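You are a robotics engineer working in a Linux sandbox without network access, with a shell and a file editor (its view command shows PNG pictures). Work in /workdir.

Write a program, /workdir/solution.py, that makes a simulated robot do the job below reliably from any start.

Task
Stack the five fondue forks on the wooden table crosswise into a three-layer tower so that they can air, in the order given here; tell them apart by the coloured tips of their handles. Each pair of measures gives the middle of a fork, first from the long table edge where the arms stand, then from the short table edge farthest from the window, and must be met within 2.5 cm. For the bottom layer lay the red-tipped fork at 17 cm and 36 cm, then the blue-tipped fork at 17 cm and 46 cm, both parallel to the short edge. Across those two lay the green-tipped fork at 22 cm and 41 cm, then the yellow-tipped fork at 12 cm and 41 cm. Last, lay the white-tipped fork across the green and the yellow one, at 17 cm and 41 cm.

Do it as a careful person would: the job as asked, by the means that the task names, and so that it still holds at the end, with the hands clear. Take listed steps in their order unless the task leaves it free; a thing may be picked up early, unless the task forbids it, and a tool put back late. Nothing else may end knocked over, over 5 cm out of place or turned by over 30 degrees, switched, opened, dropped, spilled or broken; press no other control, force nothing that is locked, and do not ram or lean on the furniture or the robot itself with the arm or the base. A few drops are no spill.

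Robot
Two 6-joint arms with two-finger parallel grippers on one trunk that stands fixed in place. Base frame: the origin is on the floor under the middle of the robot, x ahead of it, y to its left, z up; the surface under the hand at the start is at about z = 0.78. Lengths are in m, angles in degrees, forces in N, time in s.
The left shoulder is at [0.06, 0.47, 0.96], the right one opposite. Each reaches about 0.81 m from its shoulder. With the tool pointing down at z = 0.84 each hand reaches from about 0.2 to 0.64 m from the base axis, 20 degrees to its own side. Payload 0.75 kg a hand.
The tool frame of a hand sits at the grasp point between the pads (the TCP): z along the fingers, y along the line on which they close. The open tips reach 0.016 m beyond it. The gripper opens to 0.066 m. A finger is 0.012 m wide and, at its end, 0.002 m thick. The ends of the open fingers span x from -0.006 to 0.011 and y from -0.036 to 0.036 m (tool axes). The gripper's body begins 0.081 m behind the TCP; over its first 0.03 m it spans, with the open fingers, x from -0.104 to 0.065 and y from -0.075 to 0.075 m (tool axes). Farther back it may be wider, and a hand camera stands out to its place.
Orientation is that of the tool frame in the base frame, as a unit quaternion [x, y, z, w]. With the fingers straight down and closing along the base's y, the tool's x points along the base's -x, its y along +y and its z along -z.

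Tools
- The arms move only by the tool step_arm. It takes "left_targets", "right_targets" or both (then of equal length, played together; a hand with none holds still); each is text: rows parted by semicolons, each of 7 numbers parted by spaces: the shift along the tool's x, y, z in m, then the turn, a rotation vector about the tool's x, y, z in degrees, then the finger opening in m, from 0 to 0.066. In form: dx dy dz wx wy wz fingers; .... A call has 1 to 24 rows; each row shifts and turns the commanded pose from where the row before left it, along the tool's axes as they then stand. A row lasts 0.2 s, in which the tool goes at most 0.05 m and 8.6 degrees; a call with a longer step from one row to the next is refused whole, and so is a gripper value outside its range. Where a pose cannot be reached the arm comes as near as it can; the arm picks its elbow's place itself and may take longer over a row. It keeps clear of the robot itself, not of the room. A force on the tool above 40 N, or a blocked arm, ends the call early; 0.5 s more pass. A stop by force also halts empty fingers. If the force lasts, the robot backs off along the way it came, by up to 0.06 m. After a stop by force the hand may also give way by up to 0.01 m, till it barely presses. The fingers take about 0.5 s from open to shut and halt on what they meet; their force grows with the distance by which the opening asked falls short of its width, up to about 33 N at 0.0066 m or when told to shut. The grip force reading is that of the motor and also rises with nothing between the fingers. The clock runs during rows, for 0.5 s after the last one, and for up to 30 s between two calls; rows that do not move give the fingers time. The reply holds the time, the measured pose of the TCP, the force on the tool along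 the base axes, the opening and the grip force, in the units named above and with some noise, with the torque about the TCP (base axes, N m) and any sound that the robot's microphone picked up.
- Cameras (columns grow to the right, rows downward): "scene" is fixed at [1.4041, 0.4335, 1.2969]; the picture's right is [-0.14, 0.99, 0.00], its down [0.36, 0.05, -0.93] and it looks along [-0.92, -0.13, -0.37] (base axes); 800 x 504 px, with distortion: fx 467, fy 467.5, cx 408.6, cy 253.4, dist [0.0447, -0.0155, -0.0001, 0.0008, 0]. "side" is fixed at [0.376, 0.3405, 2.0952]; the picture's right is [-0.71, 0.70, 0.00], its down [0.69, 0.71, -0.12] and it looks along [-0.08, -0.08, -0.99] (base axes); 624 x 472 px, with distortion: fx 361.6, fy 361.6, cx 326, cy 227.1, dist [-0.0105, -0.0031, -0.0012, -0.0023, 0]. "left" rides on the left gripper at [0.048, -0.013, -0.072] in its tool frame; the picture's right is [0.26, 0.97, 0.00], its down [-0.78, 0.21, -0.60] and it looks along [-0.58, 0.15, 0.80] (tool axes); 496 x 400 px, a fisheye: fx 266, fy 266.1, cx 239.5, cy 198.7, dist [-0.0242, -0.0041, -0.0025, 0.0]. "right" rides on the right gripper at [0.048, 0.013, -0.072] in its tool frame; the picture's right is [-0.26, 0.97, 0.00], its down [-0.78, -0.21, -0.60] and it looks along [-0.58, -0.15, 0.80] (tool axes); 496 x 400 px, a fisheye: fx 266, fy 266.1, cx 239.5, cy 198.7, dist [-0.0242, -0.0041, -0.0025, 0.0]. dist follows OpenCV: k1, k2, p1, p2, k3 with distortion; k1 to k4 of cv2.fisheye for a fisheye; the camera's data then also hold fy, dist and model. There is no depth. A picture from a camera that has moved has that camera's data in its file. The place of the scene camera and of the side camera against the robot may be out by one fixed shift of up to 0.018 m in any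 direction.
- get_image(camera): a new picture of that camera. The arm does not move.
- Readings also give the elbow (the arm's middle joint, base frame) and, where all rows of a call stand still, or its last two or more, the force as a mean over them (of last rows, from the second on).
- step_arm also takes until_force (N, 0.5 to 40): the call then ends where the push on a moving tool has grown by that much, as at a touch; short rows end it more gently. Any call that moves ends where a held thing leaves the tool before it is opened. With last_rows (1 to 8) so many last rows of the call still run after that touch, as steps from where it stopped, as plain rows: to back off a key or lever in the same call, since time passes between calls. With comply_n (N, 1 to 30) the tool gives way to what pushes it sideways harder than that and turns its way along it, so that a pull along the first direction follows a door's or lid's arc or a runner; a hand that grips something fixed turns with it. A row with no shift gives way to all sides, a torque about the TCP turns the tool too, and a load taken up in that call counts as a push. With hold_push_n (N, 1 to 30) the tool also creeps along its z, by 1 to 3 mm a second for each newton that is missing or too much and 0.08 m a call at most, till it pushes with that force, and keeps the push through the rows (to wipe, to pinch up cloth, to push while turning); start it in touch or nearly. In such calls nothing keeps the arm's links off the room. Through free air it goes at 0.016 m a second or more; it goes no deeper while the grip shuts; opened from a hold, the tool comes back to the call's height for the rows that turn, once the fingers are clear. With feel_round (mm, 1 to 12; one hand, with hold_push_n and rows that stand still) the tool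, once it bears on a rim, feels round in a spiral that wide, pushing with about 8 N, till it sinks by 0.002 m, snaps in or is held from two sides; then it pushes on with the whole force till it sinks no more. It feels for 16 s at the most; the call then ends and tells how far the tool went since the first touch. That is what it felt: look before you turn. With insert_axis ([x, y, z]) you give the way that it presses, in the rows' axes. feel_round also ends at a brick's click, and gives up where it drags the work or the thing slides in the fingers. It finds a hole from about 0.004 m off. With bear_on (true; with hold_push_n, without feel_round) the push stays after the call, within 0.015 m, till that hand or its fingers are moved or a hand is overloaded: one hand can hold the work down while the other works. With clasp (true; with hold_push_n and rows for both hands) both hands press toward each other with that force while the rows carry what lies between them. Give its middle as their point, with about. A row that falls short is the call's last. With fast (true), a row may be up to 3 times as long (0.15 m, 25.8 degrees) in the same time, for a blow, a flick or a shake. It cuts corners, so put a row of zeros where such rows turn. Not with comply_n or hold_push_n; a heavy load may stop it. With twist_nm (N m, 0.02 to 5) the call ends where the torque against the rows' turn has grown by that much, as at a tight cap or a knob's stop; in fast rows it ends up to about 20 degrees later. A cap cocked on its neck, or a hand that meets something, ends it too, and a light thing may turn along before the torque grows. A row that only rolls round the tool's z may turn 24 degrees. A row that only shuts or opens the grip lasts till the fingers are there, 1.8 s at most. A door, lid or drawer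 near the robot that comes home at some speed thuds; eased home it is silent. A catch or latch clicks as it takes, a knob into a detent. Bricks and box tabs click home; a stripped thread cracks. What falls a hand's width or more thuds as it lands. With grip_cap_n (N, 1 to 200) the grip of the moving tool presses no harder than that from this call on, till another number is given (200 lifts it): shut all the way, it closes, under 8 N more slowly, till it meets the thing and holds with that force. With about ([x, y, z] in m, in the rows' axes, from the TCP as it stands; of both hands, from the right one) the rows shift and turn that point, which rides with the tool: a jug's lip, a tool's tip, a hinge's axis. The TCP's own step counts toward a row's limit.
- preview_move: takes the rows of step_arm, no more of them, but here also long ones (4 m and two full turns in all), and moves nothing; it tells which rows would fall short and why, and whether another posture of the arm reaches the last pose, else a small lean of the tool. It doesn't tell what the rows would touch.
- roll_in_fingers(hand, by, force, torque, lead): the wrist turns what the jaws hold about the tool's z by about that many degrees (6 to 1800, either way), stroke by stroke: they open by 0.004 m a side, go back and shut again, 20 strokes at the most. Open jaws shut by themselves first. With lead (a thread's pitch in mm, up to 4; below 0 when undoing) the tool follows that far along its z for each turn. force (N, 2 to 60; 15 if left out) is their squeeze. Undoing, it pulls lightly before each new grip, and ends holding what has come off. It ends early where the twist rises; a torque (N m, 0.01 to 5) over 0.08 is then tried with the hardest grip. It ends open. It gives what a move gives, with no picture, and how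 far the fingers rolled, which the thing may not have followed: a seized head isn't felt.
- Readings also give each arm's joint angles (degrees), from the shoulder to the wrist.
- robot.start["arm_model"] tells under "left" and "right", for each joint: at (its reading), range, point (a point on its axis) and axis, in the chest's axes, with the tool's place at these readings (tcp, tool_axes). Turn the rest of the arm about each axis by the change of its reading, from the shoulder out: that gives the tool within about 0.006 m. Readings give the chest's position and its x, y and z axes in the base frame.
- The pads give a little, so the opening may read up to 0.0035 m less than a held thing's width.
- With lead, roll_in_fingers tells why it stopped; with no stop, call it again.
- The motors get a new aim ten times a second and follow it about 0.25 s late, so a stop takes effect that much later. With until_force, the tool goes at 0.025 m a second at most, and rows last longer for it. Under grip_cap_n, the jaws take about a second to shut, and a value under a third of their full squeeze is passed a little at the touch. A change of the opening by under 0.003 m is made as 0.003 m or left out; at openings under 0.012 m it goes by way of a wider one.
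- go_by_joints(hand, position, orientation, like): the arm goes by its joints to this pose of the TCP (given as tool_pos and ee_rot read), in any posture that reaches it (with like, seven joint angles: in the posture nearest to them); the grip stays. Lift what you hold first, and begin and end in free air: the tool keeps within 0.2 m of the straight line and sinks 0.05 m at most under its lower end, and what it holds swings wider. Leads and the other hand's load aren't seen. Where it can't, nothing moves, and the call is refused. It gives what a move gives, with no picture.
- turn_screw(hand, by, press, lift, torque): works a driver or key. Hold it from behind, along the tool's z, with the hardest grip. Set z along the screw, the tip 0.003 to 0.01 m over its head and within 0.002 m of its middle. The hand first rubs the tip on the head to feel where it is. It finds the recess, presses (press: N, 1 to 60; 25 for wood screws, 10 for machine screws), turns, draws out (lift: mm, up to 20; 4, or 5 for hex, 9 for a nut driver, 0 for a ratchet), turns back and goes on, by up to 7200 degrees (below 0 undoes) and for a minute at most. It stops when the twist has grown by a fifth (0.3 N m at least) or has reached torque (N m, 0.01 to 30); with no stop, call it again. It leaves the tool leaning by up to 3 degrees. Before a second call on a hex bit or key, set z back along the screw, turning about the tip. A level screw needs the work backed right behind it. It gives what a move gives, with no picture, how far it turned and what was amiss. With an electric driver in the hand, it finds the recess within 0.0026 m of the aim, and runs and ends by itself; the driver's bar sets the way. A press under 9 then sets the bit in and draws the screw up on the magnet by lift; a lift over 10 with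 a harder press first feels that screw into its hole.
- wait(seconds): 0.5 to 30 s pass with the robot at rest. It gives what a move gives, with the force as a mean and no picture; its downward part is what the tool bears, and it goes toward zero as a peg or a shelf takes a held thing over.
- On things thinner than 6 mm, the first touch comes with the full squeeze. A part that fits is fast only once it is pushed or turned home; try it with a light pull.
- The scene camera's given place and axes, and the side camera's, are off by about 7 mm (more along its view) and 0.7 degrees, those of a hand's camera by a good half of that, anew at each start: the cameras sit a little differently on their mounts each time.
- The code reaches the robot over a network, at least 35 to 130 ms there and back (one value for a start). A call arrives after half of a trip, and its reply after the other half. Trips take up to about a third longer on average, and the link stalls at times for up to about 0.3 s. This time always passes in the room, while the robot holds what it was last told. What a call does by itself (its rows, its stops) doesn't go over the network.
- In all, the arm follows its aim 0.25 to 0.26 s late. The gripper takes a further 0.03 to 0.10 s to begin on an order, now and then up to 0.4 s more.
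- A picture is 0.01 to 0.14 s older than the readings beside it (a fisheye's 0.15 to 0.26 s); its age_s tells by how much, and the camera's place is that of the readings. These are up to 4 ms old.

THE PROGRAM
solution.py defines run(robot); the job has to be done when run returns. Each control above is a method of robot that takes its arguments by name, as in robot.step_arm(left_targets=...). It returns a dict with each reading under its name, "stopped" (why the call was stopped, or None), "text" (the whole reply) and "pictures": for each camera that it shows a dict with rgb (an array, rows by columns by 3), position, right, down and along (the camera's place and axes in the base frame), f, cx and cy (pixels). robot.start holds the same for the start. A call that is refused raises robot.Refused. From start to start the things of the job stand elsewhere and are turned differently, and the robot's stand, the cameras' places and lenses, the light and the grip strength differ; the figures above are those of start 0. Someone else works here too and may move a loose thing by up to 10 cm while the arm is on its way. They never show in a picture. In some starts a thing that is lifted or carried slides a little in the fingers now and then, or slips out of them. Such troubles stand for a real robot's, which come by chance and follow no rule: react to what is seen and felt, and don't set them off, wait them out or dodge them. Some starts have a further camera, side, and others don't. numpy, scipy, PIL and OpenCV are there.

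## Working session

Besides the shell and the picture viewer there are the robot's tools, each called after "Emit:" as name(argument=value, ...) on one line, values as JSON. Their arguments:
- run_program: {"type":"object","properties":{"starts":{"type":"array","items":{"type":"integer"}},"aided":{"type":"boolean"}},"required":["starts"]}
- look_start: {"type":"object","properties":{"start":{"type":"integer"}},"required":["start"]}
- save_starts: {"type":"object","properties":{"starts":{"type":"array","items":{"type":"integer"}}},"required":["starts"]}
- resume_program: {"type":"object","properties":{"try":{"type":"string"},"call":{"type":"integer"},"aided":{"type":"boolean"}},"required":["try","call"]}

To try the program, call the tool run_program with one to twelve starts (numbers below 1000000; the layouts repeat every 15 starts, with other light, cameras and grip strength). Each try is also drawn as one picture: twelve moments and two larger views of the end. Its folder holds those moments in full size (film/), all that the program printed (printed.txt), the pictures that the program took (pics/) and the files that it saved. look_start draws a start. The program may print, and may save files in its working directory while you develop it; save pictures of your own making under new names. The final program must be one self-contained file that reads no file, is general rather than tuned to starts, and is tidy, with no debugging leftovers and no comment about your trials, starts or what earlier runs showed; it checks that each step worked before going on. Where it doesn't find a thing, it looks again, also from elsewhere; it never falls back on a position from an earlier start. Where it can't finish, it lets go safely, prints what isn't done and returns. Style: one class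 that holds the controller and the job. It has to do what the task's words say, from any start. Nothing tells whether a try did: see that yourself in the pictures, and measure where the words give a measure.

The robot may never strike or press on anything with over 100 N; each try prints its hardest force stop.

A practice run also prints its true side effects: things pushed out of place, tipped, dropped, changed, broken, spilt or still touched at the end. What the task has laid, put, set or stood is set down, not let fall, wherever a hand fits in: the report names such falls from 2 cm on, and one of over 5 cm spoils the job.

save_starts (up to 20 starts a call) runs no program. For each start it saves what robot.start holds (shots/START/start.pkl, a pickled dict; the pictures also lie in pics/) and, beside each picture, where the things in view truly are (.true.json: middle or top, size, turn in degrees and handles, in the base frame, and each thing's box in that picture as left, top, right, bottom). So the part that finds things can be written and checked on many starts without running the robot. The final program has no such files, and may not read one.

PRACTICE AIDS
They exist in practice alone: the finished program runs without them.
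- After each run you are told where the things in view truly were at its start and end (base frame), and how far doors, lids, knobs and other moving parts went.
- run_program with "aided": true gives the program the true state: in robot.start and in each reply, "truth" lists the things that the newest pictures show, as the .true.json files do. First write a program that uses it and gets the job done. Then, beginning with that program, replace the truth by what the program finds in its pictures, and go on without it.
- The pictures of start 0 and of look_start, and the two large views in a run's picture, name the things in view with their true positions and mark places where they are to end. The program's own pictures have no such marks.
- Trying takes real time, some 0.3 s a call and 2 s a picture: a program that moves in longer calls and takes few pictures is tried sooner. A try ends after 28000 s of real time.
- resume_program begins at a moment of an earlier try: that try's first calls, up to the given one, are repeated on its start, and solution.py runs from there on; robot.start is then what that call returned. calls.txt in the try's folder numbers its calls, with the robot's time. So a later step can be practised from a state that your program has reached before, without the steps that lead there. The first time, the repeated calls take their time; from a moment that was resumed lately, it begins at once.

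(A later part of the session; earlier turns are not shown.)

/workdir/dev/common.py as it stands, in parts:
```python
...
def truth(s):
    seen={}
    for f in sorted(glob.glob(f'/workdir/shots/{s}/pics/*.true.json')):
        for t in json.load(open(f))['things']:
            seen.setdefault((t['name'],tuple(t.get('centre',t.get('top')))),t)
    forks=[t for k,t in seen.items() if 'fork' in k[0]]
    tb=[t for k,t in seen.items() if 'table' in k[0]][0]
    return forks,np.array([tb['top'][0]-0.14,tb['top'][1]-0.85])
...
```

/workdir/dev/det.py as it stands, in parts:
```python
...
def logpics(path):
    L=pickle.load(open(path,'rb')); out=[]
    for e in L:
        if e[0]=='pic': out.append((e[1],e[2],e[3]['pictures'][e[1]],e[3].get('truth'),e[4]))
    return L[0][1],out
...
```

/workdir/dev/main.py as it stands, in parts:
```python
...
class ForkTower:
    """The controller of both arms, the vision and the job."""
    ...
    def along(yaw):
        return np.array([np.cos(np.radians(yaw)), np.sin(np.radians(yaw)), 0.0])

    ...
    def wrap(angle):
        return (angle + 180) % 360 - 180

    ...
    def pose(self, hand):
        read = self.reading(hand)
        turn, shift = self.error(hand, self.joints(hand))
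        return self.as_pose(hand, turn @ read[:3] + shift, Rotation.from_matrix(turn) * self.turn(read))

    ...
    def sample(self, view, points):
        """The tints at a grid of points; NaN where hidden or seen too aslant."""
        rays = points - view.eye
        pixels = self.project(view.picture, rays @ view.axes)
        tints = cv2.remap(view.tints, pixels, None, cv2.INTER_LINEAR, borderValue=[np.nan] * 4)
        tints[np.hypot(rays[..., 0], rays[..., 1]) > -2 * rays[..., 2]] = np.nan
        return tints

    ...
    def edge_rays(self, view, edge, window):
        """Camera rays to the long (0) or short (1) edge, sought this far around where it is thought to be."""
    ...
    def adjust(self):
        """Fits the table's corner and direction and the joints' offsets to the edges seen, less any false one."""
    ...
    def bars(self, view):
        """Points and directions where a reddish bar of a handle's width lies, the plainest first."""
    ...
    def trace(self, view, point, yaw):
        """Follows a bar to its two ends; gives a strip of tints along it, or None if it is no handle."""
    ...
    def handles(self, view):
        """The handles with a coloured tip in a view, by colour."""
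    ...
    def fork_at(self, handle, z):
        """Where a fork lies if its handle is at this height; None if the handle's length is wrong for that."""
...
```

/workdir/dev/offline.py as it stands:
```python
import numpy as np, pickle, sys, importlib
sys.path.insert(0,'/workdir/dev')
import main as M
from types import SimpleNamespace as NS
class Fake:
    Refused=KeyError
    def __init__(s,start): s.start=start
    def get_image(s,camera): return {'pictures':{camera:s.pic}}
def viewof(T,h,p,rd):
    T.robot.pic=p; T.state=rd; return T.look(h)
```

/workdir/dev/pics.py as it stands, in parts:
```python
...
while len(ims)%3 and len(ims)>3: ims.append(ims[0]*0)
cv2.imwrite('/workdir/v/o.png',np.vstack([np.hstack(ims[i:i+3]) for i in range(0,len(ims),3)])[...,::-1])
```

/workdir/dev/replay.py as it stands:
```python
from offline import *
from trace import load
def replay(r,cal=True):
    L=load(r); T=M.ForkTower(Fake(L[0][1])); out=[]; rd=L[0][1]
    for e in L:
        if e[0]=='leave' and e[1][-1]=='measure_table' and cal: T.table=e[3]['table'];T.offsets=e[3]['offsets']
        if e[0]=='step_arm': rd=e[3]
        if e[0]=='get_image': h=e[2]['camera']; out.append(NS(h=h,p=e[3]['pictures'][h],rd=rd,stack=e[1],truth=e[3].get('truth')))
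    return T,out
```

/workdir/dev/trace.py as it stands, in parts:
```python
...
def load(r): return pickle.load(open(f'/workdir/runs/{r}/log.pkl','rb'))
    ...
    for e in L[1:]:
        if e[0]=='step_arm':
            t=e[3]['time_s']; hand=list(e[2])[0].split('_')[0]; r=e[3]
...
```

```bash
cd /workdir/dev; python trace.py 005_start9 0 110 2 | cut -c1-200
```

```text
       travel l [0.322 0.359 0.9953 -0 -0.2 0.8] lag [ 2. -1. -5.] F [12.9, -6.9, 3.9] 0.066
       travel l [0.322 0.359 0.9952 -0 -0.2 0.8] lag [ 2. -1. -5.] F [12.7, -5.7, 3.6] 0.066
       travel r [0.371 -0.418 0.9960 90 1.0 14.5] lag [ 1.  2. -4.] F [14.5, 7.3, 3.7] 0.066
       travel r [0.406 -0.346 0.8734 90 0.2 9.7] lag [-2. -2.  3.] F [-10.7, -5.9, 1.6] 0.066
       travel r [0.441 -0.371 0.8664 0 0.8 -0.5] lag [3. 5. 7.] F [2.0, 1.5, 6.2] 0.066
       travel r [0.462 -0.128 0.9900 82 0.4 9.4] lag [ -7. -29. -10.] F [-12.4, -14.0, -4.3] 0.066
       travel r [0.406 -0.034 0.8508 80 0.7 -0.7] lag [ 10. -17.  -9.] F [-3.7, -5.3, 1.2] 0.066
       travel r [0.280 -0.355 0.9796 -8 2.0 0.1] lag [-42.   2. -20.] F [12.2, 7.0, 1.2] 0.066
       travel l [0.433 0.301 1.0044 -1 -0.8 19.6] lag [-2. -1.  4.] F [-19.4, 7.4, -7.3] 0.066
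       travel l [0.397 0.281 0.8617 80 -0.1 0.4] lag [-1. -0.  2.] F [6.3, -3.4, 3.9] 0.066
       travel l [0.465 0.164 1.0062 79 -0.3 10.4] lag [-1.  3.  6.] F [-18.9, 13.8, -8.1] 0.066
       travel l [0.396 0.121 0.8669 81 -0.4 0.5] lag [ 0. -2.  7.] F [2.5, -2.0, 6.4] 0.066
    pic 9 l [0.397 0.124 0.8668 80 -0.3 0.2] {'red': '0.399 0.194 6', 'blue': '0.432 0.254 0', 'white': '0.438 0.300 0'}
    pic 9 l [0.397 0.124 0.8668 80 -0.3 0.2] {'red': '0.404 0.183 1'}
    pic 9 l [0.397 0.124 0.8668 80 -0.3 0.2] {}
    pic 9 l [0.397 0.124 0.8668 80 -0.3 0.2] {}
    pic 9 l [0.397 0.124 0.8668 80 -0.3 0.2] {'green': '0.494 -0.270 89'}
    pic 9 l [0.397 0.124 0.8668 80 -0.3 0.2] {'blue': '0.431 0.253 2'}
    pic 9 l [0.397 0.124 0.8668 80 -0.3 0.2] {'green': '0.492 -0.272 89'}
    pic 9 l [0.397 0.124 0.8668 80 -0.3 0.2] {'red': '0.403 0.192 4', 'blue': '0.432 0.259 1', 'white': '0.437 0.304 1'}
    pic 9 l [0.397 0.124 0.8668 80 -0.3 0.2] {}
table [ 0.301 -0.397 -0.266] {'left': array([-0.5,  0.3,  0. , -0.4,  1.2,  1. ,  0.3]), 'right': array([-0.6, -0.1, -0. ,  0.1,  2. ,  0.7,  2. ])} {'red': '0.403 0.192 4', 'blue': '0.432 0.259 1', '
33 take ['red']
       travel l [0.322 0.187 0.8786 4 0.9 -3.4] lag [-1.  1. -7.] F [9.5, -10.5, -3.4] 0.066
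    pic 10 l [0.322 0.187 0.8786 4 0.9 -3.4] {'red': '0.397 0.182 -1', 'white': '0.430 0.297 -1'}
       settle l [0.322 0.182 0.8331 -1 -1.5 -5.4] lag [ 1. -0.  6.] F [0.6, 0.5, 5.7] 0.066
       settle l [0.318 0.186 0.8174 -1 0.3 -3.9] lag [-0.  2.  4.] F [-7.7, 9.2, 2.4] 0.066
    pic 11 l [0.318 0.186 0.8174 -1 0.3 -3.9] {}
43 take>search ['red']
       rise l [0.314 0.190 0.8350 -1 2.0 -2.3] lag [ -5.   6. -11.] F [0.0, 0.7, -10.5] 0.066
       rise l [0.314 0.189 0.8506 -1 1.9 -2.4] lag [ -4.   5. -11.] F [0.5, 1.0, -9.3] 0.066
       travel l [0.357 0.198 0.9823 -1 -0.8 14.9] lag [-4. -1.  2.] F [-15.1, 10.3, -5.4] 0.066
    pic 12 l [0.357 0.198 0.9823 -1 -0.8 14.9] {'red': '0.397 0.182 0', 'blue': '0.429 0.253 1', 'white': '0.433 0.298 1'}
     take -> False
48 take ['red']
       travel l [0.315 0.183 0.8759 1 1.0 -3.3] lag [-2.  2. -8.] F [13.3, -12.3, -2.6] 0.066
    pic 13 l [0.315 0.183 0.8759 1 1.0 -3.3] {'red': '0.397 0.184 0', 'white': '0.430 0.295 -1'}
       settle l [0.322 0.180 0.8351 0 -1.3 -5.7] lag [ 1. -2.  7.] F [0.3, -2.5, 5.8] 0.066
       settle l [0.320 0.184 0.8188 -0 0.0 -3.9] lag [ 2. -2.  6.] F [-1.5, 1.2, 4.2] 0.066
    pic 14 l [0.320 0.184 0.8188 -0 0.0 -3.9] {}
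54 take>search ['red']
       rise l [0.314 0.191 0.8319 -0 1.9 -2.1] lag [ -5.   5. -12.] F [-0.3, 0.8, -9.9] 0.066
       rise l [0.314 0.191 0.8506 -0 1.9 -2.1] lag [ -5.   5. -11.] F [-1.0, -0.2, -10.6] 0.066
       travel l [0.358 0.200 0.9851 -1 -0.9 14.8] lag [-3.  1.  5.] F [-15.4, 9.8, -6.5] 0.066
    pic 15 l [0.358 0.200 0.9851 -1 -0.9 14.8] {'red': '0.397 0.182 1', 'blue': '0.429 0.252 0', 'white': '0.434 0.298 1'}
     take -> False
60 take ['red']
       travel l [0.316 0.181 0.8767 1 1.0 -3.2] lag [-0.  0. -7.] F [12.3, -11.6, -3.4] 0.066
    pic 16 l [0.316 0.181 0.8767 1 1.0 -3.2] {'red': '0.397 0.183 -0', 'white': '0.430 0.296 -1'}
       settle l [0.321 0.180 0.8343 0 -1.3 -5.6] lag [ 1. -3.  7.] F [0.9, -1.3, 6.5] 0.066
       settle l [0.319 0.184 0.8202 -0 -0.2 -4.3] lag [ 0. -3.  8.] F [1.6, -2.1, 6.7] 0.066
    pic 17 l [0.319 0.184 0.8202 -0 -0.2 -4.3] {}
65 take>search ['red']
       rise l [0.312 0.191 0.8316 -1 1.8 -2.4] lag [ -6.   5. -11.] F [-1.5, 0.2, -10.2] 0.066
       rise l [0.314 0.191 0.8501 -1 1.8 -2.4] lag [ -4.   4. -11.] F [-1.4, -0.1, -10.0] 0.066
       travel l [0.359 0.201 0.9847 -1 -0.8 14.8] lag [-2.  2.  4.] F [-14.6, 9.8, -6.3] 0.066
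    pic 18 l [0.359 0.201 0.9847 -1 -0.8 14.8] {'red': '0.397 0.182 1', 'blue': '0.429 0.253 1', 'white': '0.434 0.298 1'}
     take -> False
70 take ['red']
       travel l [0.316 0.182 0.8751 1 1.0 -3.2] lag [-1.  1. -9.] F [12.1, -13.3, -2.9] 0.066
    pic 19 l [0.316 0.182 0.8751 1 1.0 -3.2] {'red': '0.397 0.184 -0', 'white': '0.429 0.297 -1'}
       settle l [0.321 0.181 0.8350 0 -1.2 -5.3] lag [ 1. -2.  6.] F [-0.1, -2.3, 6.0] 0.066
       settle l [0.320 0.183 0.8198 -0 -0.3 -4.5] lag [ 2. -3.  6.] F [1.0, -2.6, 6.5] 0.066
    pic 20 l [0.320 0.183 0.8198 -0 -0.3 -4.5] {'red': '0.397 0.184 -1'}
       fingers l [0.320 0.184 0.8184 -0 -0.2 -4.4] lag [ 2. -2.  5.] F [-2.9, 1.6, 4.3] 0.0341
        truth [(0.405, 0.191, 0.785, 0.0, 0), (0.433, 0.262, 0.785, 0.0, 0)]
       settle l [0.323 0.188 0.8033 -1 0.6 -3.6] lag [-2.  1.  3.] F [-9.1, 9.3, 3.5] 0.0341
       settle l [0.326 0.185 0.8043 -1 0.1 -3.8] lag [-2.  1.  3.] F [-10.1, 8.5, 3.3] 0.0341
       lower l [0.327 0.184 0.7945 -1 -0.0 -3.8] lag [-3.  0.  5.] F [-7.3, 7.3, 4.5] 0.0341
       lower l [0.328 0.183 0.7883 -1 -0.2 -3.8] lag [-1.  0.  4.] F [-4.8, 5.1, 5.1] 0.0341
       lower l [0.329 0.183 0.7855 -1 -0.2 -3.8] lag [-1. -0.  4.] F [-5.5, 6.1, 5.4] 0.0341
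       lower l [0.329 0.183 0.7839 -1 -0.1 -3.9] lag [-0. -1.  6.] F [-3.6, 4.7, 8.9] 0.0338
       lower l [0.329 0.182 0.7838 -1 -0.3 -3.9] lag [-0. -1.  9.] F [-4.4, 4.7, 15.2] 0.0333
       lower l [0.329 0.182 0.7839 -1 -0.3 -3.9] lag [-0. -1.  4.] F [-4.8, 5.0, 6.4] 0.0338
        truth [(0.405, 0.191, 0.785, 0.0, 0), (0.433, 0.262, 0.785, 0.0, 0)]
       fingers l [0.329 0.182 0.7840 -1 -0.3 -3.8] lag [-0. -1.  4.] F [-2.1, 0.2, 5.4] 0.0099
        truth [(0.405, 0.186, 0.785, 0.0, 0), (0.433, 0.262, 0.785, 0.0, 0)]
       rise l [0.324 0.189 0.8188 -1 1.3 -2.3] lag [ -6.   6. -12.] F [-1.2, 0.6, -10.5] 0.0099
       rise l [0.324 0.188 0.8355 -1 1.2 -2.2] lag [ -5.   5. -12.] F [-1.2, 0.1, -11.0] 0.0099
     take -> True
93 put ['red']
       put l [0.404 -0.034 0.8378 -1 -15.9 -4.2] lag [0. 4. 2.] F [-16.1, 22.5, -0.6] 0.0099
     in_hand -> -0.06981018218672608
       put l [0.406 -0.039 0.8116 -0 -16.4 -4.3] lag [3. 1. 7.] F [3.3, -3.8, 6.2] 0.0099
       settle l [0.403 -0.037 0.8024 -0 -15.8 -4.0] lag [4. 1. 7.] F [3.7, -4.6, 5.5] 0.0099
       lower l [0.402 -0.037 0.7905 -0 -15.7 -4.0] lag [3. 2. 7.] F [-2.5, 3.4, 5.5] 0.0099
       lower l [0.403 -0.038 0.7897 -0 -16.0 -4.2] lag [4. 1. 9.] F [3.2, -4.5, 5.0] 0.0099
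       lower l [0.402 -0.037 0.7889 -0 -15.8 -4.1] lag [3. 2. 4.] F [7.1, -7.9, 4.0] 0.0099
        truth [(0.478, -0.036, 0.788, -1.0, 15), (0.55, -0.216, 0.785, 90.0, 0)]
       fingers l [0.402 -0.037 0.7883 -0 -15.7 -4.0] lag [3. 2. 3.] F [5.3, -6.3, 3.4] 0.0335
        truth [(0.478, -0.038, 0.785, -1.0, 0), (0.55, -0.216, 0.785, 90.0, 0)]
       rise l [0.396 -0.030 0.7940 -0 -13.5 -2.1] lag [ -3.   9. -26.] F [-0.3, 0.9, -9.8] 0.0338
       rise l [0.396 -0.032 0.8234 -0 -13.5 -2.2] lag [ -3.   7. -26.] F [-1.0, 1.9, -9.1] 0.0338
        truth [(0.478, -0.038, 0.785, -1.0, 0), (0.55, -0.216, 0.785, 90.0, 0)]
109 inspect []
```

```bash
cd /workdir/dev; cat > t3.py <<'E'
from trace import *
L=load('005_start9')
k=0
for e in L[1:]:
    if e[0]=='step_arm':
        k+=1
        if 4<=k<=9:
            print(k,e[1],list(e[2].values())[0].count(';')+1); print(e[3]['text'][:900]); 
            if k==6: print(list(e[2].values())[0].replace(';','\n'))
E
python t3.py
```

```text
4 ['measure_table', 'survey', 'travel', 'drive'] 6
time_s: 10.0
left_tool_pos: [0.3236, 0.36, 1.006]
left_ee_rot: [0.001, 1.0, -0.002, -0.007]
left_ft_force: [8.7, -5.0, 0.6]
left_mean force: [9.15, -4.93, 1.13]
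left_ft_torque: [0.12, 0.1, 0.03]
left_opening: 0.066
left_gripper_force: 0.2
left_joint angles: [22.3, -12.3, 0.0, 113.9, 0.5, 79.2, 22.1]
left_elbow: [0.0538, 0.472, 1.266]
right_tool_pos: [0.4062, -0.3419, 0.8839]
right_ee_rot: [0.721, -0.688, 0.061, 0.062]
right_ft_force: [-10.7, -5.9, 1.6]
right_mean force: [-8.37, -4.72, 2.07]
right_ft_torque: [-0.3, 0.27, 0.05]
right_opening: 0.066
right_gripper_force: 0.1
right_joint angles: [25.2, 13.3, 0.0, 108.5, -10.3, 62.8, -62.4]
right_elbow: [0.175, -0.416, 1.2382]
right joints allow a turn about the tool's z of: [230.0, -110.0]
chest position: [-0.0, -0.0, 0.9599]
chest axes: [[1.0, 0.0, 0.0], [0.0, 1.0, 0.0], [0.0, 0.0, 1.0]]
5 ['measure_table', 'survey', 'travel', 'drive'] 15
time_s: 13.8
left_tool_pos: [0.3234, 0.3602, 1.0061]
left_ee_rot: [0.0, 1.0, -0.002, -0.007]
left_ft_force: [7.7, -4.1, 0.1]
left_mean force: [7.92, -4.33, 0.1]
left_ft_torque: [0.1, 0.05, 0.03]
left_opening: 0.066
left_gripper_force: 0.1
left_joint angles: [22.3, -12.4, 0.0, 113.9, 0.5, 79.2, 22.1]
left_elbow: [0.0538, 0.472, 1.266]
right_tool_pos: [0.4412, -0.3713, 0.8754]
right_ee_rot: [-0.034, 0.999, -0.009, 0.002]
right_ft_force: [2.0, 1.5, 6.2]
right_mean force: [1.94, 1.45, 5.33]
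right_ft_torque: [-0.03, 0.41, -0.01]
right_opening: 0.066
right_gripper_force: 0.2
right_joint angles: [15.1, 15.7, 0.0, 106.0, -1.2, 58.4, 11.7]
right_elbow: [0.1939, -0.4339, 1.2332]
right joints allow a turn about the tool's z of: [160.0, -180.0]
chest position: [-0.0, -0.0, 0.9599]
chest axes: [[1.0, 0.0, 0.0], [0.0, 1.0, 0.0], [0.0, 0.0, 1.0]]
6 ['measure_table', 'survey', 'travel', 'drive'] 15
time_s: 17.1
left_tool_pos: [0.3231, 0.3601, 1.0063]
left_ee_rot: [0.0, 1.0, -0.002, -0.007]
left_ft_force: [6.9, -3.8, -0.7]
left_ft_torque: [0.09, 0.04, 0.03]
left_opening: 0.066
left_gripper_force: 0.2
left_joint angles: [22.3, -12.5, 0.0, 114.0, 0.5, 79.2, 22.1]
left_elbow: [0.0539, 0.473, 1.2658]
right_tool_pos: [0.465, -0.1225, 1.0007]
right_ee_rot: [-0.667, 0.739, -0.069, -0.057]
right_ft_force: [-12.4, -14.0, -4.3]
right_ft_torque: [0.25, -0.08, 0.01]
right_opening: 0.066
right_gripper_force: 0.0
right_joint angles: [43.5, 52.3, 0.0, 18.1, -8.6, 116.1, -44.0]
right_elbow: [0.259, -0.282, 1.096]
right hand out of reach, approached as far as the arm can: row 12 (row 12: the arm is stretched; short by 0.007 m and 2.0 degrees)
right joints allow a turn about the tool's z of: [220.0, -130.0]
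chest position: [-0.0, -0.0, 0.9599]
chest axes: [[1.0, 0.0, 0.0], [0.0, 1.0, 0.0], [0.0, 0.0,
-0.003700 0.020947 -0.011479 0.030883 0.655384 -6.912447 0.066000
-0.006032 0.020387 -0.011544 0.137717 0.660363 -6.911308 0.066000
-0.008273 0.019528 -0.011672 0.244524 0.665341 -6.908515 0.066000
-0.010388 0.018385 -0.011858 0.351277 0.670320 -6.904067 0.066000
-0.012341 0.016974 -0.012096 0.457950 0.675299 -6.897966 0.066000
-0.014100 0.015316 -0.012377 0.564519 0.680278 -6.890213 0.066000
-0.015637 0.013435 -0.012690 0.670956 0.685258 -6.880811 0.066000
-0.016927 0.011359 -0.013023 0.777238 0.690237 -6.869761 0.066000
-0.017948 0.009119 -0.013365 0.883338 0.695216 -6.857065 0.066000
-0.018682 0.006748 -0.013702 0.989230 0.700196 -6.842728 0.066000
-0.019118 0.004280 -0.014018 1.094890 0.705175 -6.826752 0.066000
-0.019248 0.001753 -0.014302 1.200292 0.710155 -6.809141 0.066000
-0.019068 -0.000797 -0.014537 1.305410 0.715135 -6.789899 0.066000
0.000000 0.000000 0.000000 0.000000 0.000000 0.000000 0.066000
0.000000 0.000000 0.000000 0.000000 0.000000 0.000000 0.066000
7 ['measure_table', 'survey', 'travel', 'drive'] 7
time_s: 19.3
left_tool_pos: [0.323, 0.3602, 1.0064]
left_ee_rot: [0.0, 1.0, -0.003, -0.006]
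left_ft_force: [5.5, -3.4, -0.7]
left_mean force: [6.27, -3.05, -0.42]
left_ft_torque: [0.07, 0.04, 0.03]
left_opening: 0.066
left_gripper_force: 0.0
left_joint angles: [22.3, -12.5, 0.0, 114.0, 0.6, 79.2, 22.1]
left_elbow: [0.0539, 0.473, 1.2658]
right_tool_pos: [0.4081, -0.0294, 0.8614]
right_ee_rot: [-0.664, 0.748, -0.007, 0.01]
right_ft_force: [-3.7, -5.3, 1.2]
right_mean force: [6.01, 7.18, 2.94]
right_ft_torque: [-0.09, -0.04, 0.03]
right_opening: 0.066
right_gripper_force: 0.1
right_joint angles: [52.0, 48.2, 0.0, 52.2, -1.0, 78.7, -31.0]
right_elbow: [0.222, -0.262, 1.1161]
right joints allow a turn about the tool's z of: [200.0, -140.0]
chest position: [-0.0, -0.0, 0.9599]
chest axes: [[1.0, 0.0, 0.0], [0.0, 1.0, 0.0], [0.0, 0.0, 1.0]]
8 ['measure_table', 'survey', 'travel', 'travel', 'drive'] 15
time_s: 23.1
left_tool_pos: [0.3229, 0.3602, 1.0066]
left_ee_rot: [0.0, 1.0, -0.003, -0.006]
left_ft_force: [6.0, -2.3, -0.6]
left_mean force: [5.98, -3.02, -0.47]
left_ft_torque: [0.09, 0.04, 0.0]
left_opening: 0.066
left_gripper_force: 0.0
left_joint angles: [22.2, -12.6, 0.0, 114.0, 0.6, 79.1, 22.1]
left_elbow: [0.0531, 0.473, 1.266]
right_tool_pos: [0.2859, -0.3579, 0.9908]
right_ee_rot: [0.046, 0.999, 0.006, 0.014]
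right_ft_force: [12.2, 7.0, 1.2]
right_mean force: [11.75, 6.73, 1.81]
right_ft_torque: [0.11, -0.39, 0.05]
right_opening: 0.066
right_gripper_force: 0.1
right_joint angles: [26.5, -19.7, 0.0, 123.6, -0.1, 74.4, 31.8]
right_elbow: [0.02, -0.4901, 1.2631]
right joints allow a turn about the tool's z of: [140.0, -200.0]
chest position: [-0.0, -0.0, 0.9599]
chest axes: [[1.0, 0.0, 0.0], [0.0, 1.0, 0.0], [0.0, 0.0, 1.0]]
9 ['measure_table', 'survey', 'travel', 'drive'] 6
time_s: 25.0
left_tool_pos: [0.4388, 0.3007, 1.0141]
left_ee_rot: [0.007, 0.985, -0.006, -0.17]
left_ft_force: [-19.4, 7.4, -7.3]
left_mean force: [-16.42, 5.05, -5.23]
left_ft_torque: [-0.03, -0.37, 0.07]
left_opening: 0.066
left_gripper_force: 0.0
left_joint angles: [20.6, 24.0, 0.0, 67.5, 7.6, 106.7, 20.8]
left_elbow: [0.2251, 0.4079, 1.2099]
right_tool_pos: [0.2855, -0.3582, 0.9905]
right_ee_rot: [0.046, 0.999, 0.006, 0.013]
right_ft_force: [11.0, 7.1, 1.4]
right_mean force: [11.17, 6.7, 0.7]
right_ft_torque: [0.03, -0.33, 0.06]
right_opening: 0.066
right_gripper_force: 0.1
right_joint angles: [26.5, -19.7, 0.0, 123.7, -0.1, 74.4, 31.8]
right_elbow: [0.0191, -0.4899, 1.262]
left joints allow a turn about the tool's z of: [190.0, -150.0]
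chest position: [-0.0, -0.0, 0.9599]
chest axes: [[1.0, 0.0, 0.0], [0.0, 1.0, 0.0], [0.0, 0.0, 1.0]]
```

```bash
cd /workdir/dev; grep -l "out of reach" /workdir/runs/005*/calls.txt; cat > t4.py <<'E'
from replay import *
import cv2
np.set_printoptions(precision=3,suppress=True,linewidth=200)
from trace import fk
tiles=[]
for run,ks in (('005_start9',(14,24,61)),('005_start0',(16,19)),('005_start3',(17,20))):
    T,V=replay(run)
    for k in ks:
        v=V[k-1]; view=viewof(T,v.h,v.p,v.rd); pose=T.pose(v.h)
        B=T.bars(view)
        B=sorted(B,key=lambda b:np.linalg.norm(b[0]-pose[:3]))[:1]
        for point,yaw in B:
            lengths, widths = np.arange(-130, 131) * 0.001, np.arange(-24, 25) * 0.0005
            strip=T.sample(view, point + lengths[:, None, None] * T.along(yaw) + widths[:, None] * T.along(yaw+90))
            print(run,k,pose,point,yaw,T.trace(view,point,yaw) is not None)
            r=strip[...,0].T; g=strip[...,2].T
            a=np.clip((np.nan_to_num(r,nan=-0.2)+0.2)/0.9*255,0,255); b=np.clip((np.nan_to_num(g,nan=-3)+3)/3.5*255,0,255)
            tiles.append(cv2.resize(np.hstack([a[:,60:200],b[:,60:200]]),None,fx=5,fy=2.5,interpolation=cv2.INTER_NEAREST))
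            tiles.append(np.full((4,tiles[-1].shape[1]),255.))
            print('   cross',np.nanmean(strip[120:140,::3,0],axis=0).round(2)); print('   G    ',np.nanmean(strip[120:140,::3,2],axis=0).round(2))
cv2.imwrite('/workdir/v/o.png',np.vstack(tiles))
E
python t4.py
```

```text
005_start9 14 [ 0.32   0.184  0.819 -0.002  0.033 -3.853] [0.292 0.183 0.785] 0.0 False
   cross [0.05 0.06 0.06 0.06 0.06 0.07 0.1  0.59 0.68 0.45 0.41 0.52 0.45 0.28 0.06 0.06 0.05]
   G     [-0.39 -0.41 -0.42 -0.43 -0.45 -0.53 -0.64 -1.23 -1.13 -0.7  -0.6  -0.76 -0.72 -0.67 -0.36 -0.37 -0.37]
005_start9 24 [ 0.352  0.258  0.818 -0.374  0.275  0.173] [0.338 0.255 0.785] 0.0 False
   cross [0.   0.01 0.01 0.02 0.03 0.04 0.06 0.12 0.38 0.27 0.15 0.21 0.17 0.16 0.05 0.05 0.04]
   G     [ 0.   -0.02 -0.04 -0.07 -0.13 -0.18 -0.26 -0.61 -1.4  -1.12 -0.67 -0.83 -0.74 -0.96 -0.29 -0.22 -0.14]
005_start9 61 [ 0.42   0.059  0.825 86.438  0.015  0.202] [0.415 0.063 0.785] 84.0 True
   cross [0.08 0.08 0.08 0.09 0.2  0.13 0.15 0.2  0.3  0.32 0.19 0.17 0.12 0.09 0.07 0.07 0.05]
   G     [-0.62 -0.69 -0.74 -0.85 -1.14 -0.9  -0.95 -1.14 -1.47 -1.67 -1.7  -1.62 -1.25 -0.92 -0.64 -0.48 -0.37]
005_start0 16 [ 0.303  0.163  0.818 -1.68   0.06  -3.97 ] [0.275 0.161 0.785] 168.0 False
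   cross [0.01 0.03 0.05 0.07 0.11 0.26 0.44 0.49 0.54 0.64 0.63 0.45 0.12 0.05 0.03 0.02 0.01]
   G     [-0.04 -0.1  -0.18 -0.3  -0.52 -0.73 -0.82 -0.85 -0.93 -1.15 -1.07 -0.69 -0.27 -0.12 -0.07 -0.04 -0.01]
005_start0 19 [ 0.304  0.16   0.82  -2.033 -0.047 -4.081] [0.327 0.157 0.785] 0.0 False
   cross [ 0.09  0.1   0.1   0.11  0.11  0.11  0.12  0.12  0.38  0.34  0.18  0.18 -0.01 -0.05  0.09  0.11  0.11]
   G     [-0.3  -0.33 -0.36 -0.41 -0.48 -0.55 -0.64 -0.77 -1.62 -1.47 -1.03 -1.06 -0.4  -0.29 -0.88 -0.75 -0.68]
005_start3 17 [ 0.302  0.122  0.818 -0.882  0.487  0.118] [0.273 0.12  0.785] 168.0 False
   cross [0.01 0.03 0.04 0.05 0.11 0.26 0.47 0.5  0.49 0.48 0.56 0.41 0.11 0.03 0.02 0.01 0.01]
   G     [-0.07 -0.12 -0.16 -0.26 -0.51 -0.75 -0.86 -0.83 -0.87 -0.98 -0.99 -0.66 -0.27 -0.14 -0.09 -0.05 -0.02]
005_start3 20 [ 0.304  0.12   0.817 -1.111  0.251  0.017] [0.273 0.119 0.785] 168.0 False
   cross [0.02 0.03 0.04 0.07 0.14 0.37 0.48 0.5  0.46 0.53 0.55 0.32 0.06 0.03 0.02 0.01 0.  ]
   G     [-0.09 -0.13 -0.18 -0.38 -0.59 -0.83 -0.83 -0.82 -0.86 -1.05 -0.9  -0.55 -0.2  -0.13 -0.09 -0.05 -0.02][ WARN:0@2.856] global loadsave.cpp:1063 imwrite_ Unsupported depth image for selected encoder is fallbacked to CV_8U.
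```

View /workdir/v/o.png

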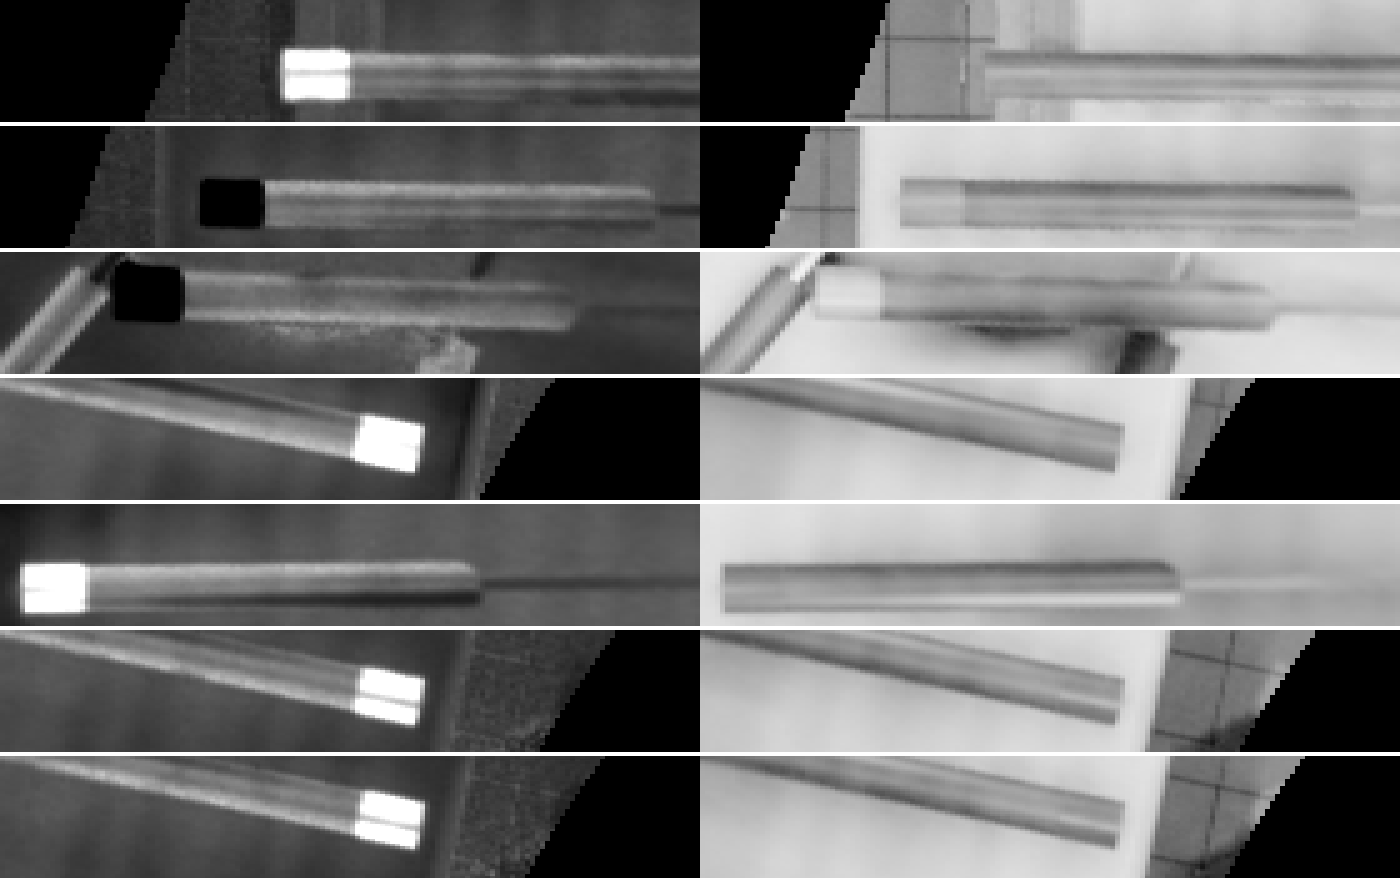

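```bash
cd /workdir/dev; cat common.py; cat t1.py; cat t2.py; python - <<'E'
from replay import *
T,V=replay('005_start9')
for t in V[11].truth: print(t)
E
ls /workdir/runs/004_start0 /workdir/runs/003_start0; ls /workdir/runs/004_start0/pics | wc -l
```

```text
import numpy as np, cv2, json, glob, pickle
from scipy.spatial.transform import Rotation as Rot
def camR(p): 
    M=np.array([p['right'],p['down'],p['along']],float).T
    u,_,vt=np.linalg.svd(M); return u@vt
def proj(p,P,R=None,t=None):
    R=camR(p) if R is None else R; t=np.array(p['position']) if t is None else t
    X=(np.atleast_2d(P)-t)@R
    d=np.array(p['dist'])
    if p['model']=='fisheye':
        r=np.hypot(X[:,0],X[:,1]); th=np.arctan2(r,X[:,2]); t2=th*th
        td=th*(1+t2*(d[0]+t2*(d[1]+t2*(d[2]+t2*d[3]))))
        s=td/np.maximum(r,1e-9); x=X[:,0]*s;y=X[:,1]*s
    else:
        a=X[:,0]/X[:,2];b=X[:,1]/X[:,2];r2=a*a+b*b
        k=1+r2*(d[0]+r2*(d[1]+r2*d[4]))
        x=a*k+2*d[2]*a*b+d[3]*(r2+2*a*a); y=b*k+d[2]*(r2+2*b*b)+2*d[3]*a*b
    return np.c_[p['cx']+p['f']*x,p['cy']+p['fy']*y]
def truth(s):
    seen={}
    for f in sorted(glob.glob(f'/workdir/shots/{s}/pics/*.true.json')):
        for t in json.load(open(f))['things']:
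            seen.setdefault((t['name'],tuple(t.get('centre',t.get('top')))),t)
    forks=[t for k,t in seen.items() if 'fork' in k[0]]
    tb=[t for k,t in seen.items() if 'table' in k[0]][0]
    return forks,np.array([tb['top'][0]-0.14,tb['top'][1]-0.85])
def start(s): return pickle.load(open(f'/workdir/shots/{s}/start.pkl','rb'))
def ortho(p,x0,x1,y0,y1,res,z=0.785,R=None,t=None):
    xs=np.arange(x1,x0,-res); ys=np.arange(y1,y0,-res)
    X,Y=np.meshgrid(xs,ys,indexing='ij')
    uv=proj(p,np.c_[X.ravel(),Y.ravel(),np.full(X.size,z)],R,t).reshape(*X.shape,2).astype(np.float32)
    return cv2.remap(p['rgb'],uv[...,0],uv[...,1],cv2.INTER_CUBIC)
from offline import *
from det2 import logpics, truth, calib
import time
for s in(0,3,5,6):
    st,P=logpics(f'../runs/004_start{s}/log.pkl'); F,c=truth(s)
    t0=time.time();T=M.ForkTower(Fake(st)); print('init',round(time.time()-t0,1),[(T.mount[h].shift*1000-calib(st['pictures'][h],st,h)[0]*1000).round(1) for h in('left','right')])
    use=[('right','site1 1.00'),('right','site1 0.83'),('right','site0 0.83'),('right','site4 1.00'),('right','site4 0.83'),('left','site0 1.00'),('left','site3 1.00'),('left','site3 0.83')]
    for k,(hh,tg) in enumerate(use):
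        h,tag,p,tr,rd=[x for x in P if x[0]==hh and x[1]==tg][0]
        t0=time.time();v=viewof(T,h,p,rd); v.edges=[T.edge_rays(v,e,0.2 if k==0 else 0.05) for e in(0,1)]; T.surveys.append(v); T.adjust()
        print(s,h,tag,[len(e) for e in v.edges],((T.table[:2]-c)*1000).round(1),T.table[2].round(2),T.offsets[h].round(1),(v.stray*1000).round(1),round(time.time()-t0,1))
    N=dict(zip(['red','blue','white','green','yellow'],sorted([t for t in F if t['yaw']==0],key=lambda t:t['centre'][1])+sorted([t for t in F if t['yaw']!=0],key=lambda t:t['centre'][0])))
    for h,tag,p,tr,rd in P:
        if tag[4] not in '013': continue
        t0=time.time();v=viewof(T,h,p,rd); o=[]
        for col,hd in T.handles(v).items():
            f=T.fork_at(hd,0.785)
            o.append('%s %.1f '%(col,hd.doubt)+('None' if f is None else '(%.0f %.0f %.1f)'%(*(f.middle-N[col]['centre'])[:2]*1000,f.yaw-N[col]['yaw'])))
        print('   ',h,tag,*o,round(time.time()-t0,1))
from offline import *
from det2 import logpics, truth, calib
import cv2
def draw(T,v,scale=1.0):
    im=v.picture['rgb'].copy(); w=v.tints[...,3]>0.4
    im[~w]=(im[~w]*0.6+np.array([0,0,90])).astype(np.uint8)
    for e,col in zip(v.edges,((255,0,0),(0,255,0))):
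        for u in T.project(v.picture,e): cv2.circle(im,tuple(int(round(k)) for k in u),1,col,-1)
    return cv2.resize(im,None,fx=scale,fy=scale,interpolation=cv2.INTER_AREA)
if __name__=='__main__':
  rows=[]
  for s in(0,5):
    st,P=logpics(f'../runs/004_start{s}/log.pkl'); F,c=truth(s)
    T=M.ForkTower(Fake(st)); ims=[]
    use=[('right','site1 1.00'),('right','site1 0.83'),('right','site0 0.83'),('right','site4 1.00'),('right','site4 0.83'),('left','site0 1.00'),('left','site3 1.00'),('left','site3 0.83')]
    for k,(hh,tg) in enumerate(use):
        h,tag,p,tr,rd=[x for x in P if x[0]==hh and x[1]==tg][0]
        v=viewof(T,h,p,rd); v.edges=[T.edge_rays(v,e,0.2 if k==0 else 0.05) for e in(0,1)]; T.surveys.append(v); T.adjust(); ims.append(draw(T,v,0.9))
    rows+=[np.hstack(ims[:4]),np.hstack(ims[4:])]
  cv2.imwrite('../v/o.png',np.vstack(rows)[...,::-1])
{'name': 'fondue fork', 'centre': [0.405, 0.191, 0.785], 'size': [0.24, 0.011, 0.01], 'yaw': 0.0, 'tilt': 0, 'foot_top_z': [0.78, 0.79]}
{'name': 'table edge', 'top': [0.44, 0.45, 0.78], 'size': [0.22, 1.1], 'yaw': 0.0}
{'name': 'fondue fork', 'centre': [0.433, 0.262, 0.785], 'size': [0.24, 0.011, 0.01], 'yaw': 0.0, 'tilt': 0, 'foot_top_z': [0.78, 0.79]}
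{'name': 'fondue fork', 'centre': [0.495, -0.27, 0.785], 'size': [0.24, 0.011, 0.01], 'yaw': 90.0, 'tilt': 0, 'foot_top_z': [0.78, 0.79]}
{'name': 'fondue fork', 'centre': [0.55, -0.216, 0.785], 'size': [0.24, 0.011, 0.01], 'yaw': 90.0, 'tilt': 0, 'foot_top_z': [0.78, 0.79]}
{'name': 'fondue fork', 'centre': [0.438, 0.308, 0.785], 'size': [0.24, 0.011, 0.01], 'yaw': 0.0, 'tilt': 0, 'foot_top_z': [0.78, 0.79]}
{'name': 'kitchen scale tare button', 'centre': [0.624, 0.095, 0.799], 'handles': [[0.624, 0.095, 0.801]], 'moves': 'slides', 'axis': [0.0, 0.0, -1.0], 'now': -0.0, 'shut_open': [0.0, 0.002]}
{'name': 'chicory leaf', 'centre': [0.596, 0.366, 0.785], 'size': [0.108, 0.04, 0.011], 'yaw': -89.0, 'tilt': 0, 'foot_top_z': [0.78, 0.791]}
{'name': 'chicory leaf', 'centre': [0.65, 0.368, 0.785], 'size': [0.108, 0.04, 0.011], 'yaw': -91.0, 'tilt': 0, 'foot_top_z': [0.78, 0.791]}
{'name': 'kitchen scale', 'centre': [0.71, 0.15, 0.789], 'size': [0.17, 0.22, 0.018], 'yaw': -90.0, 'tilt': 0, 'foot_top_z': [0.78, 0.798]}
{'name': 'chicory leaf', 'centre': [0.591, 0.493, 0.785], 'size': [0.108, 0.04, 0.011], 'yaw': -90.0, 'tilt': 0, 'foot_top_z': [0.78, 0.791]}
{'name': 'apple ring', 'centre': [0.722, 0.326, 0.784], 'size': [0.068, 0.065, 0.008], 'yaw': -97.0, 'tilt': 0, 'foot_top_z': [0.78, 0.788]}
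/workdir/runs/003_start0:
calls.txt
film
film.png
log.pkl
pics
printed.txt
solution.py

/workdir/runs/004_start0:
calls.txt
film
film.png
log.pkl
pics
printed.txt
solution.py
62
```

```bash
cd /workdir/dev; cat > bench.py <<'E'
from replay import *
from det2 import logpics
from common import truth
import itertools, os, multiprocessing as mp, cv2
cv2.setNumThreads(1)
COL=M.ORDER
def initial(s):
    F,c=truth(s%15)
    return dict(zip(['red','blue','white','green','yellow'],sorted([t for t in F if t['yaw']==0],key=lambda t:t['centre'][1])+sorted([t for t in F if t['yaw']!=0],key=lambda t:t['centre'][0]))),c
def assign(last,tr):
    F=[t for t in tr or [] if 'fork' in t['name']]
    best=min(itertools.combinations(COL,len(F)),key=lambda cs:sum(min(0.1,np.linalg.norm(np.subtract(f['centre'],last[c]['centre']))) for c,f in zip(cs,F)))
    last.update(zip(best,F)); return dict(last)
def dataset(run):
    s=int(run.split('start')[1]); last,c=initial(s)
    if run.startswith('004'):
        st,P=logpics(f'../runs/{run}/log.pkl'); T=M.ForkTower(Fake(st))
        use=[('right','site1 1.00'),('right','site1 0.83'),('right','site0 0.83'),('right','site4 1.00'),('right','site4 0.83'),('left','site0 1.00'),('left','site3 1.00'),('left','site3 0.83')]
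        for k,(hh,tg) in enumerate(use):
            h,tag,p,tr,rd=[x for x in P if x[0]==hh and x[1]==tg][0]
            v=viewof(T,h,p,rd); v.edges=[T.edge_rays(v,e,0.2 if k==0 else 0.05) for e in(0,1)]; T.surveys.append(v); T.adjust()
        V=[NS(h=h,p=p,rd=rd,truth=tr,stack=[tag]) for h,tag,p,tr,rd in P]
    else: T,V=replay(run)
    for v in V: v.forks=assign(last,v.truth)
    T.surveys=[]
    return T,V
def cached(run):
    f=f'/workdir/dev/cache/{run}.pkl'; os.makedirs('/workdir/dev/cache',exist_ok=True)
    if not os.path.exists(f):
        T,V=dataset(run); pickle.dump((T.robot.start,T.table,T.offsets,V),open(f,'wb'))
    st,tb,of,V=pickle.load(open(f,'rb')); T=M.ForkTower(Fake(st)); T.table,T.offsets=tb,of
    return T,V
def one(run):
    T,V=cached(run); out=[]
    for k,v in enumerate(V,1):
        view=viewof(T,v.h,v.p,v.rd); H=T.handles(view); held=v.rd[v.h+'_opening']<0.015
        for c,t in v.forks.items():
            a=T.along(t['yaw']); mid=np.array(t['centre'])
            f=T.fork_at(H[c],mid[2]) if c in H else None
            if f is not None and abs(T.wrap(f.yaw-t['yaw']))>90 and not (abs(t['yaw'])<20 or abs(t['yaw']-90)<20): a=-a
            pts=mid+np.linspace(-0.125,-0.065,13)[:,None,None]*a+np.array([-0.008,0,0.008])[:,None]*np.cross([0,0,1],a)
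            vis=np.isfinite(T.sample(view,pts)).all(); d=np.linalg.norm(pts[6,1]-view.eye)
            e=None if f is None else ((f.middle-mid)@a*1000,((f.middle-0.07*T.along(f.yaw))-(mid-0.07*a))@np.cross([0,0,1],a)*1000,(f.yaw-t['yaw']+90)%180-90)
            out.append((run,k,c,vis,d,e,held))
    return out
if __name__=='__main__':
    runs=sys.argv[1:] or open('/workdir/dev/runs.txt').read().split()
    with mp.Pool(2) as p: R=sum(p.map(one,runs,1),[])
    pickle.dump(R,open('bench.pkl','wb'))
    for lo,hi in((0,.14),(.14,.22),(.22,.32),(.32,.45)):
        S=[r for r in R if r[3] and lo<=r[4]<hi]; E=np.array([r[5] for r in S if r[5] is not None]).reshape(-1,3)
        print(lo,hi,'found %d/%d'%(len(E),len(S)),'p50',np.percentile(abs(E),50,axis=0).round(1),'p95',np.percentile(abs(E),95,axis=0).round(1),{c:sum(r[2]==c and r[5] is None for r in S) for c in COL})
    print('missed',[(r[0][:3]+r[0][9:],r[1],r[2][0]) for r in R if r[3] and r[4]<.22 and r[5] is None][:60])
    print('wrong',[(r[0][:3]+r[0][9:],r[1],r[2][0],int(r[3]),round(r[4],2),np.round(r[5]).astype(int).tolist()) for r in R if r[5] is not None and (np.hypot(*r[5][:2])>12+40*r[4] or abs(r[5][2])>5)][:40])
E
echo 004_start0 004_start3 004_start5 004_start6 005_start0 005_start3 005_start9 > runs.txt; export OMP_NUM_THREADS=1; time python bench.py
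```

```text
0 0.14 found 20/65 p50 [4.6 2.4 4.8] p95 [7.6 6.3 6.5] {'red': 40, 'blue': 2, 'green': 3, 'yellow': 0, 'white': 0}
0.14 0.22 found 195/209 p50 [2.  1.5 0.7] p95 [7.3 6.5 1.8] {'red': 12, 'blue': 1, 'green': 1, 'yellow': 0, 'white': 0}
0.22 0.32 found 207/237 p50 [2.7 3.1 0.3] p95 [ 7.2 11.   1.3] {'red': 6, 'blue': 1, 'green': 2, 'yellow': 1, 'white': 20}
0.32 0.45 found 83/110 p50 [2.  4.5 0.4] p95 [ 6.5 16.1  1.4] {'red': 4, 'blue': 1, 'green': 1, 'yellow': 1, 'white': 20}
missed [('0040', 6, 'r'), ('0050', 10, 'r'), ('0050', 13, 'r'), ('0050', 16, 'r'), ('0050', 19, 'r'), ('0050', 21, 'r'), ('0050', 23, 'r'), ('0050', 26, 'r'), ('0050', 28, 'r'), ('0050', 31, 'r'), ('0050', 33, 'r'), ('0050', 35, 'r'), ('0050', 38, 'r'), ('0050', 40, 'r'), ('0050', 42, 'r'), ('0050', 45, 'r'), ('0053', 11, 'r'), ('0053', 14, 'r'), ('0053', 17, 'r'), ('0053', 20, 'r'), ('0053', 23, 'r'), ('0053', 26, 'r'), ('0053', 29, 'r'), ('0053', 32, 'r'), ('0053', 35, 'r'), ('0053', 38, 'r'), ('0053', 41, 'r'), ('0053', 44, 'r'), ('0053', 47, 'r'), ('0053', 50, 'r'), ('0053', 53, 'r'), ('0053', 56, 'r'), ('0053', 59, 'r'), ('0053', 62, 'r'), ('0053', 65, 'r'), ('0053', 68, 'r'), ('0053', 71, 'r'), ('0053', 74, 'r'), ('0053', 77, 'r'), ('0053', 80, 'r'), ('0053', 83, 'r'), ('0053', 86, 'r'), ('0053', 89, 'r'), ('0053', 92, 'r'), ('0053', 95, 'r'), ('0053', 98, 'r'), ('0059', 10, 'b'), ('0059', 11, 'r'), ('0059', 14, 'r'), ('0059', 17, 'r'), ('0059', 24, 'b'), ('0059', 27, 'b'), ('0059', 31, 'r'), ('0059', 52, 'g'), ('0059', 58, 'g'), ('0059', 61, 'r'), ('0059', 63, 'g'), ('0059', 68, 'g'), ('0059', 82, 'r')]
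wrong [('0040', 12, 'b', 0, np.float64(0.19), [-6, 8, -8]), ('0045', 5, 'r', 1, np.float64(0.3), [0, 13, -5]), ('0059', 6, 'r', 1, np.float64(0.35), [-6, -5, 6]), ('0059', 30, 'w', 0, np.float64(0.14), [-6, -7, -5]), ('0059', 55, 'g', 1, np.float64(0.29), [-31, -13, 0]), ('0059', 61, 'g', 1, np.float64(0.13), [-6, 5, 5]), ('0059', 66, 'g', 1, np.float64(0.13), [-6, 6, 6]), ('0059', 71, 'g', 1, np.float64(0.12), [-7, 7, 8]), ('0059', 90, 'g', 1, np.float64(0.12), [-4, 1, 6]), ('0059', 95, 'g', 1, np.float64(0.12), [-5, 0, 6]), ('0059', 99, 'g', 1, np.float64(0.12), [-4, 1, 5]), ('0059', 111, 'g', 1, np.float64(0.12), [-5, 1, 6]), ('0059', 115, 'g', 1, np.float64(0.12), [-4, 0, 5])]
real	1m20.792s
user	2m7.101s
sys	0m1.271s
```

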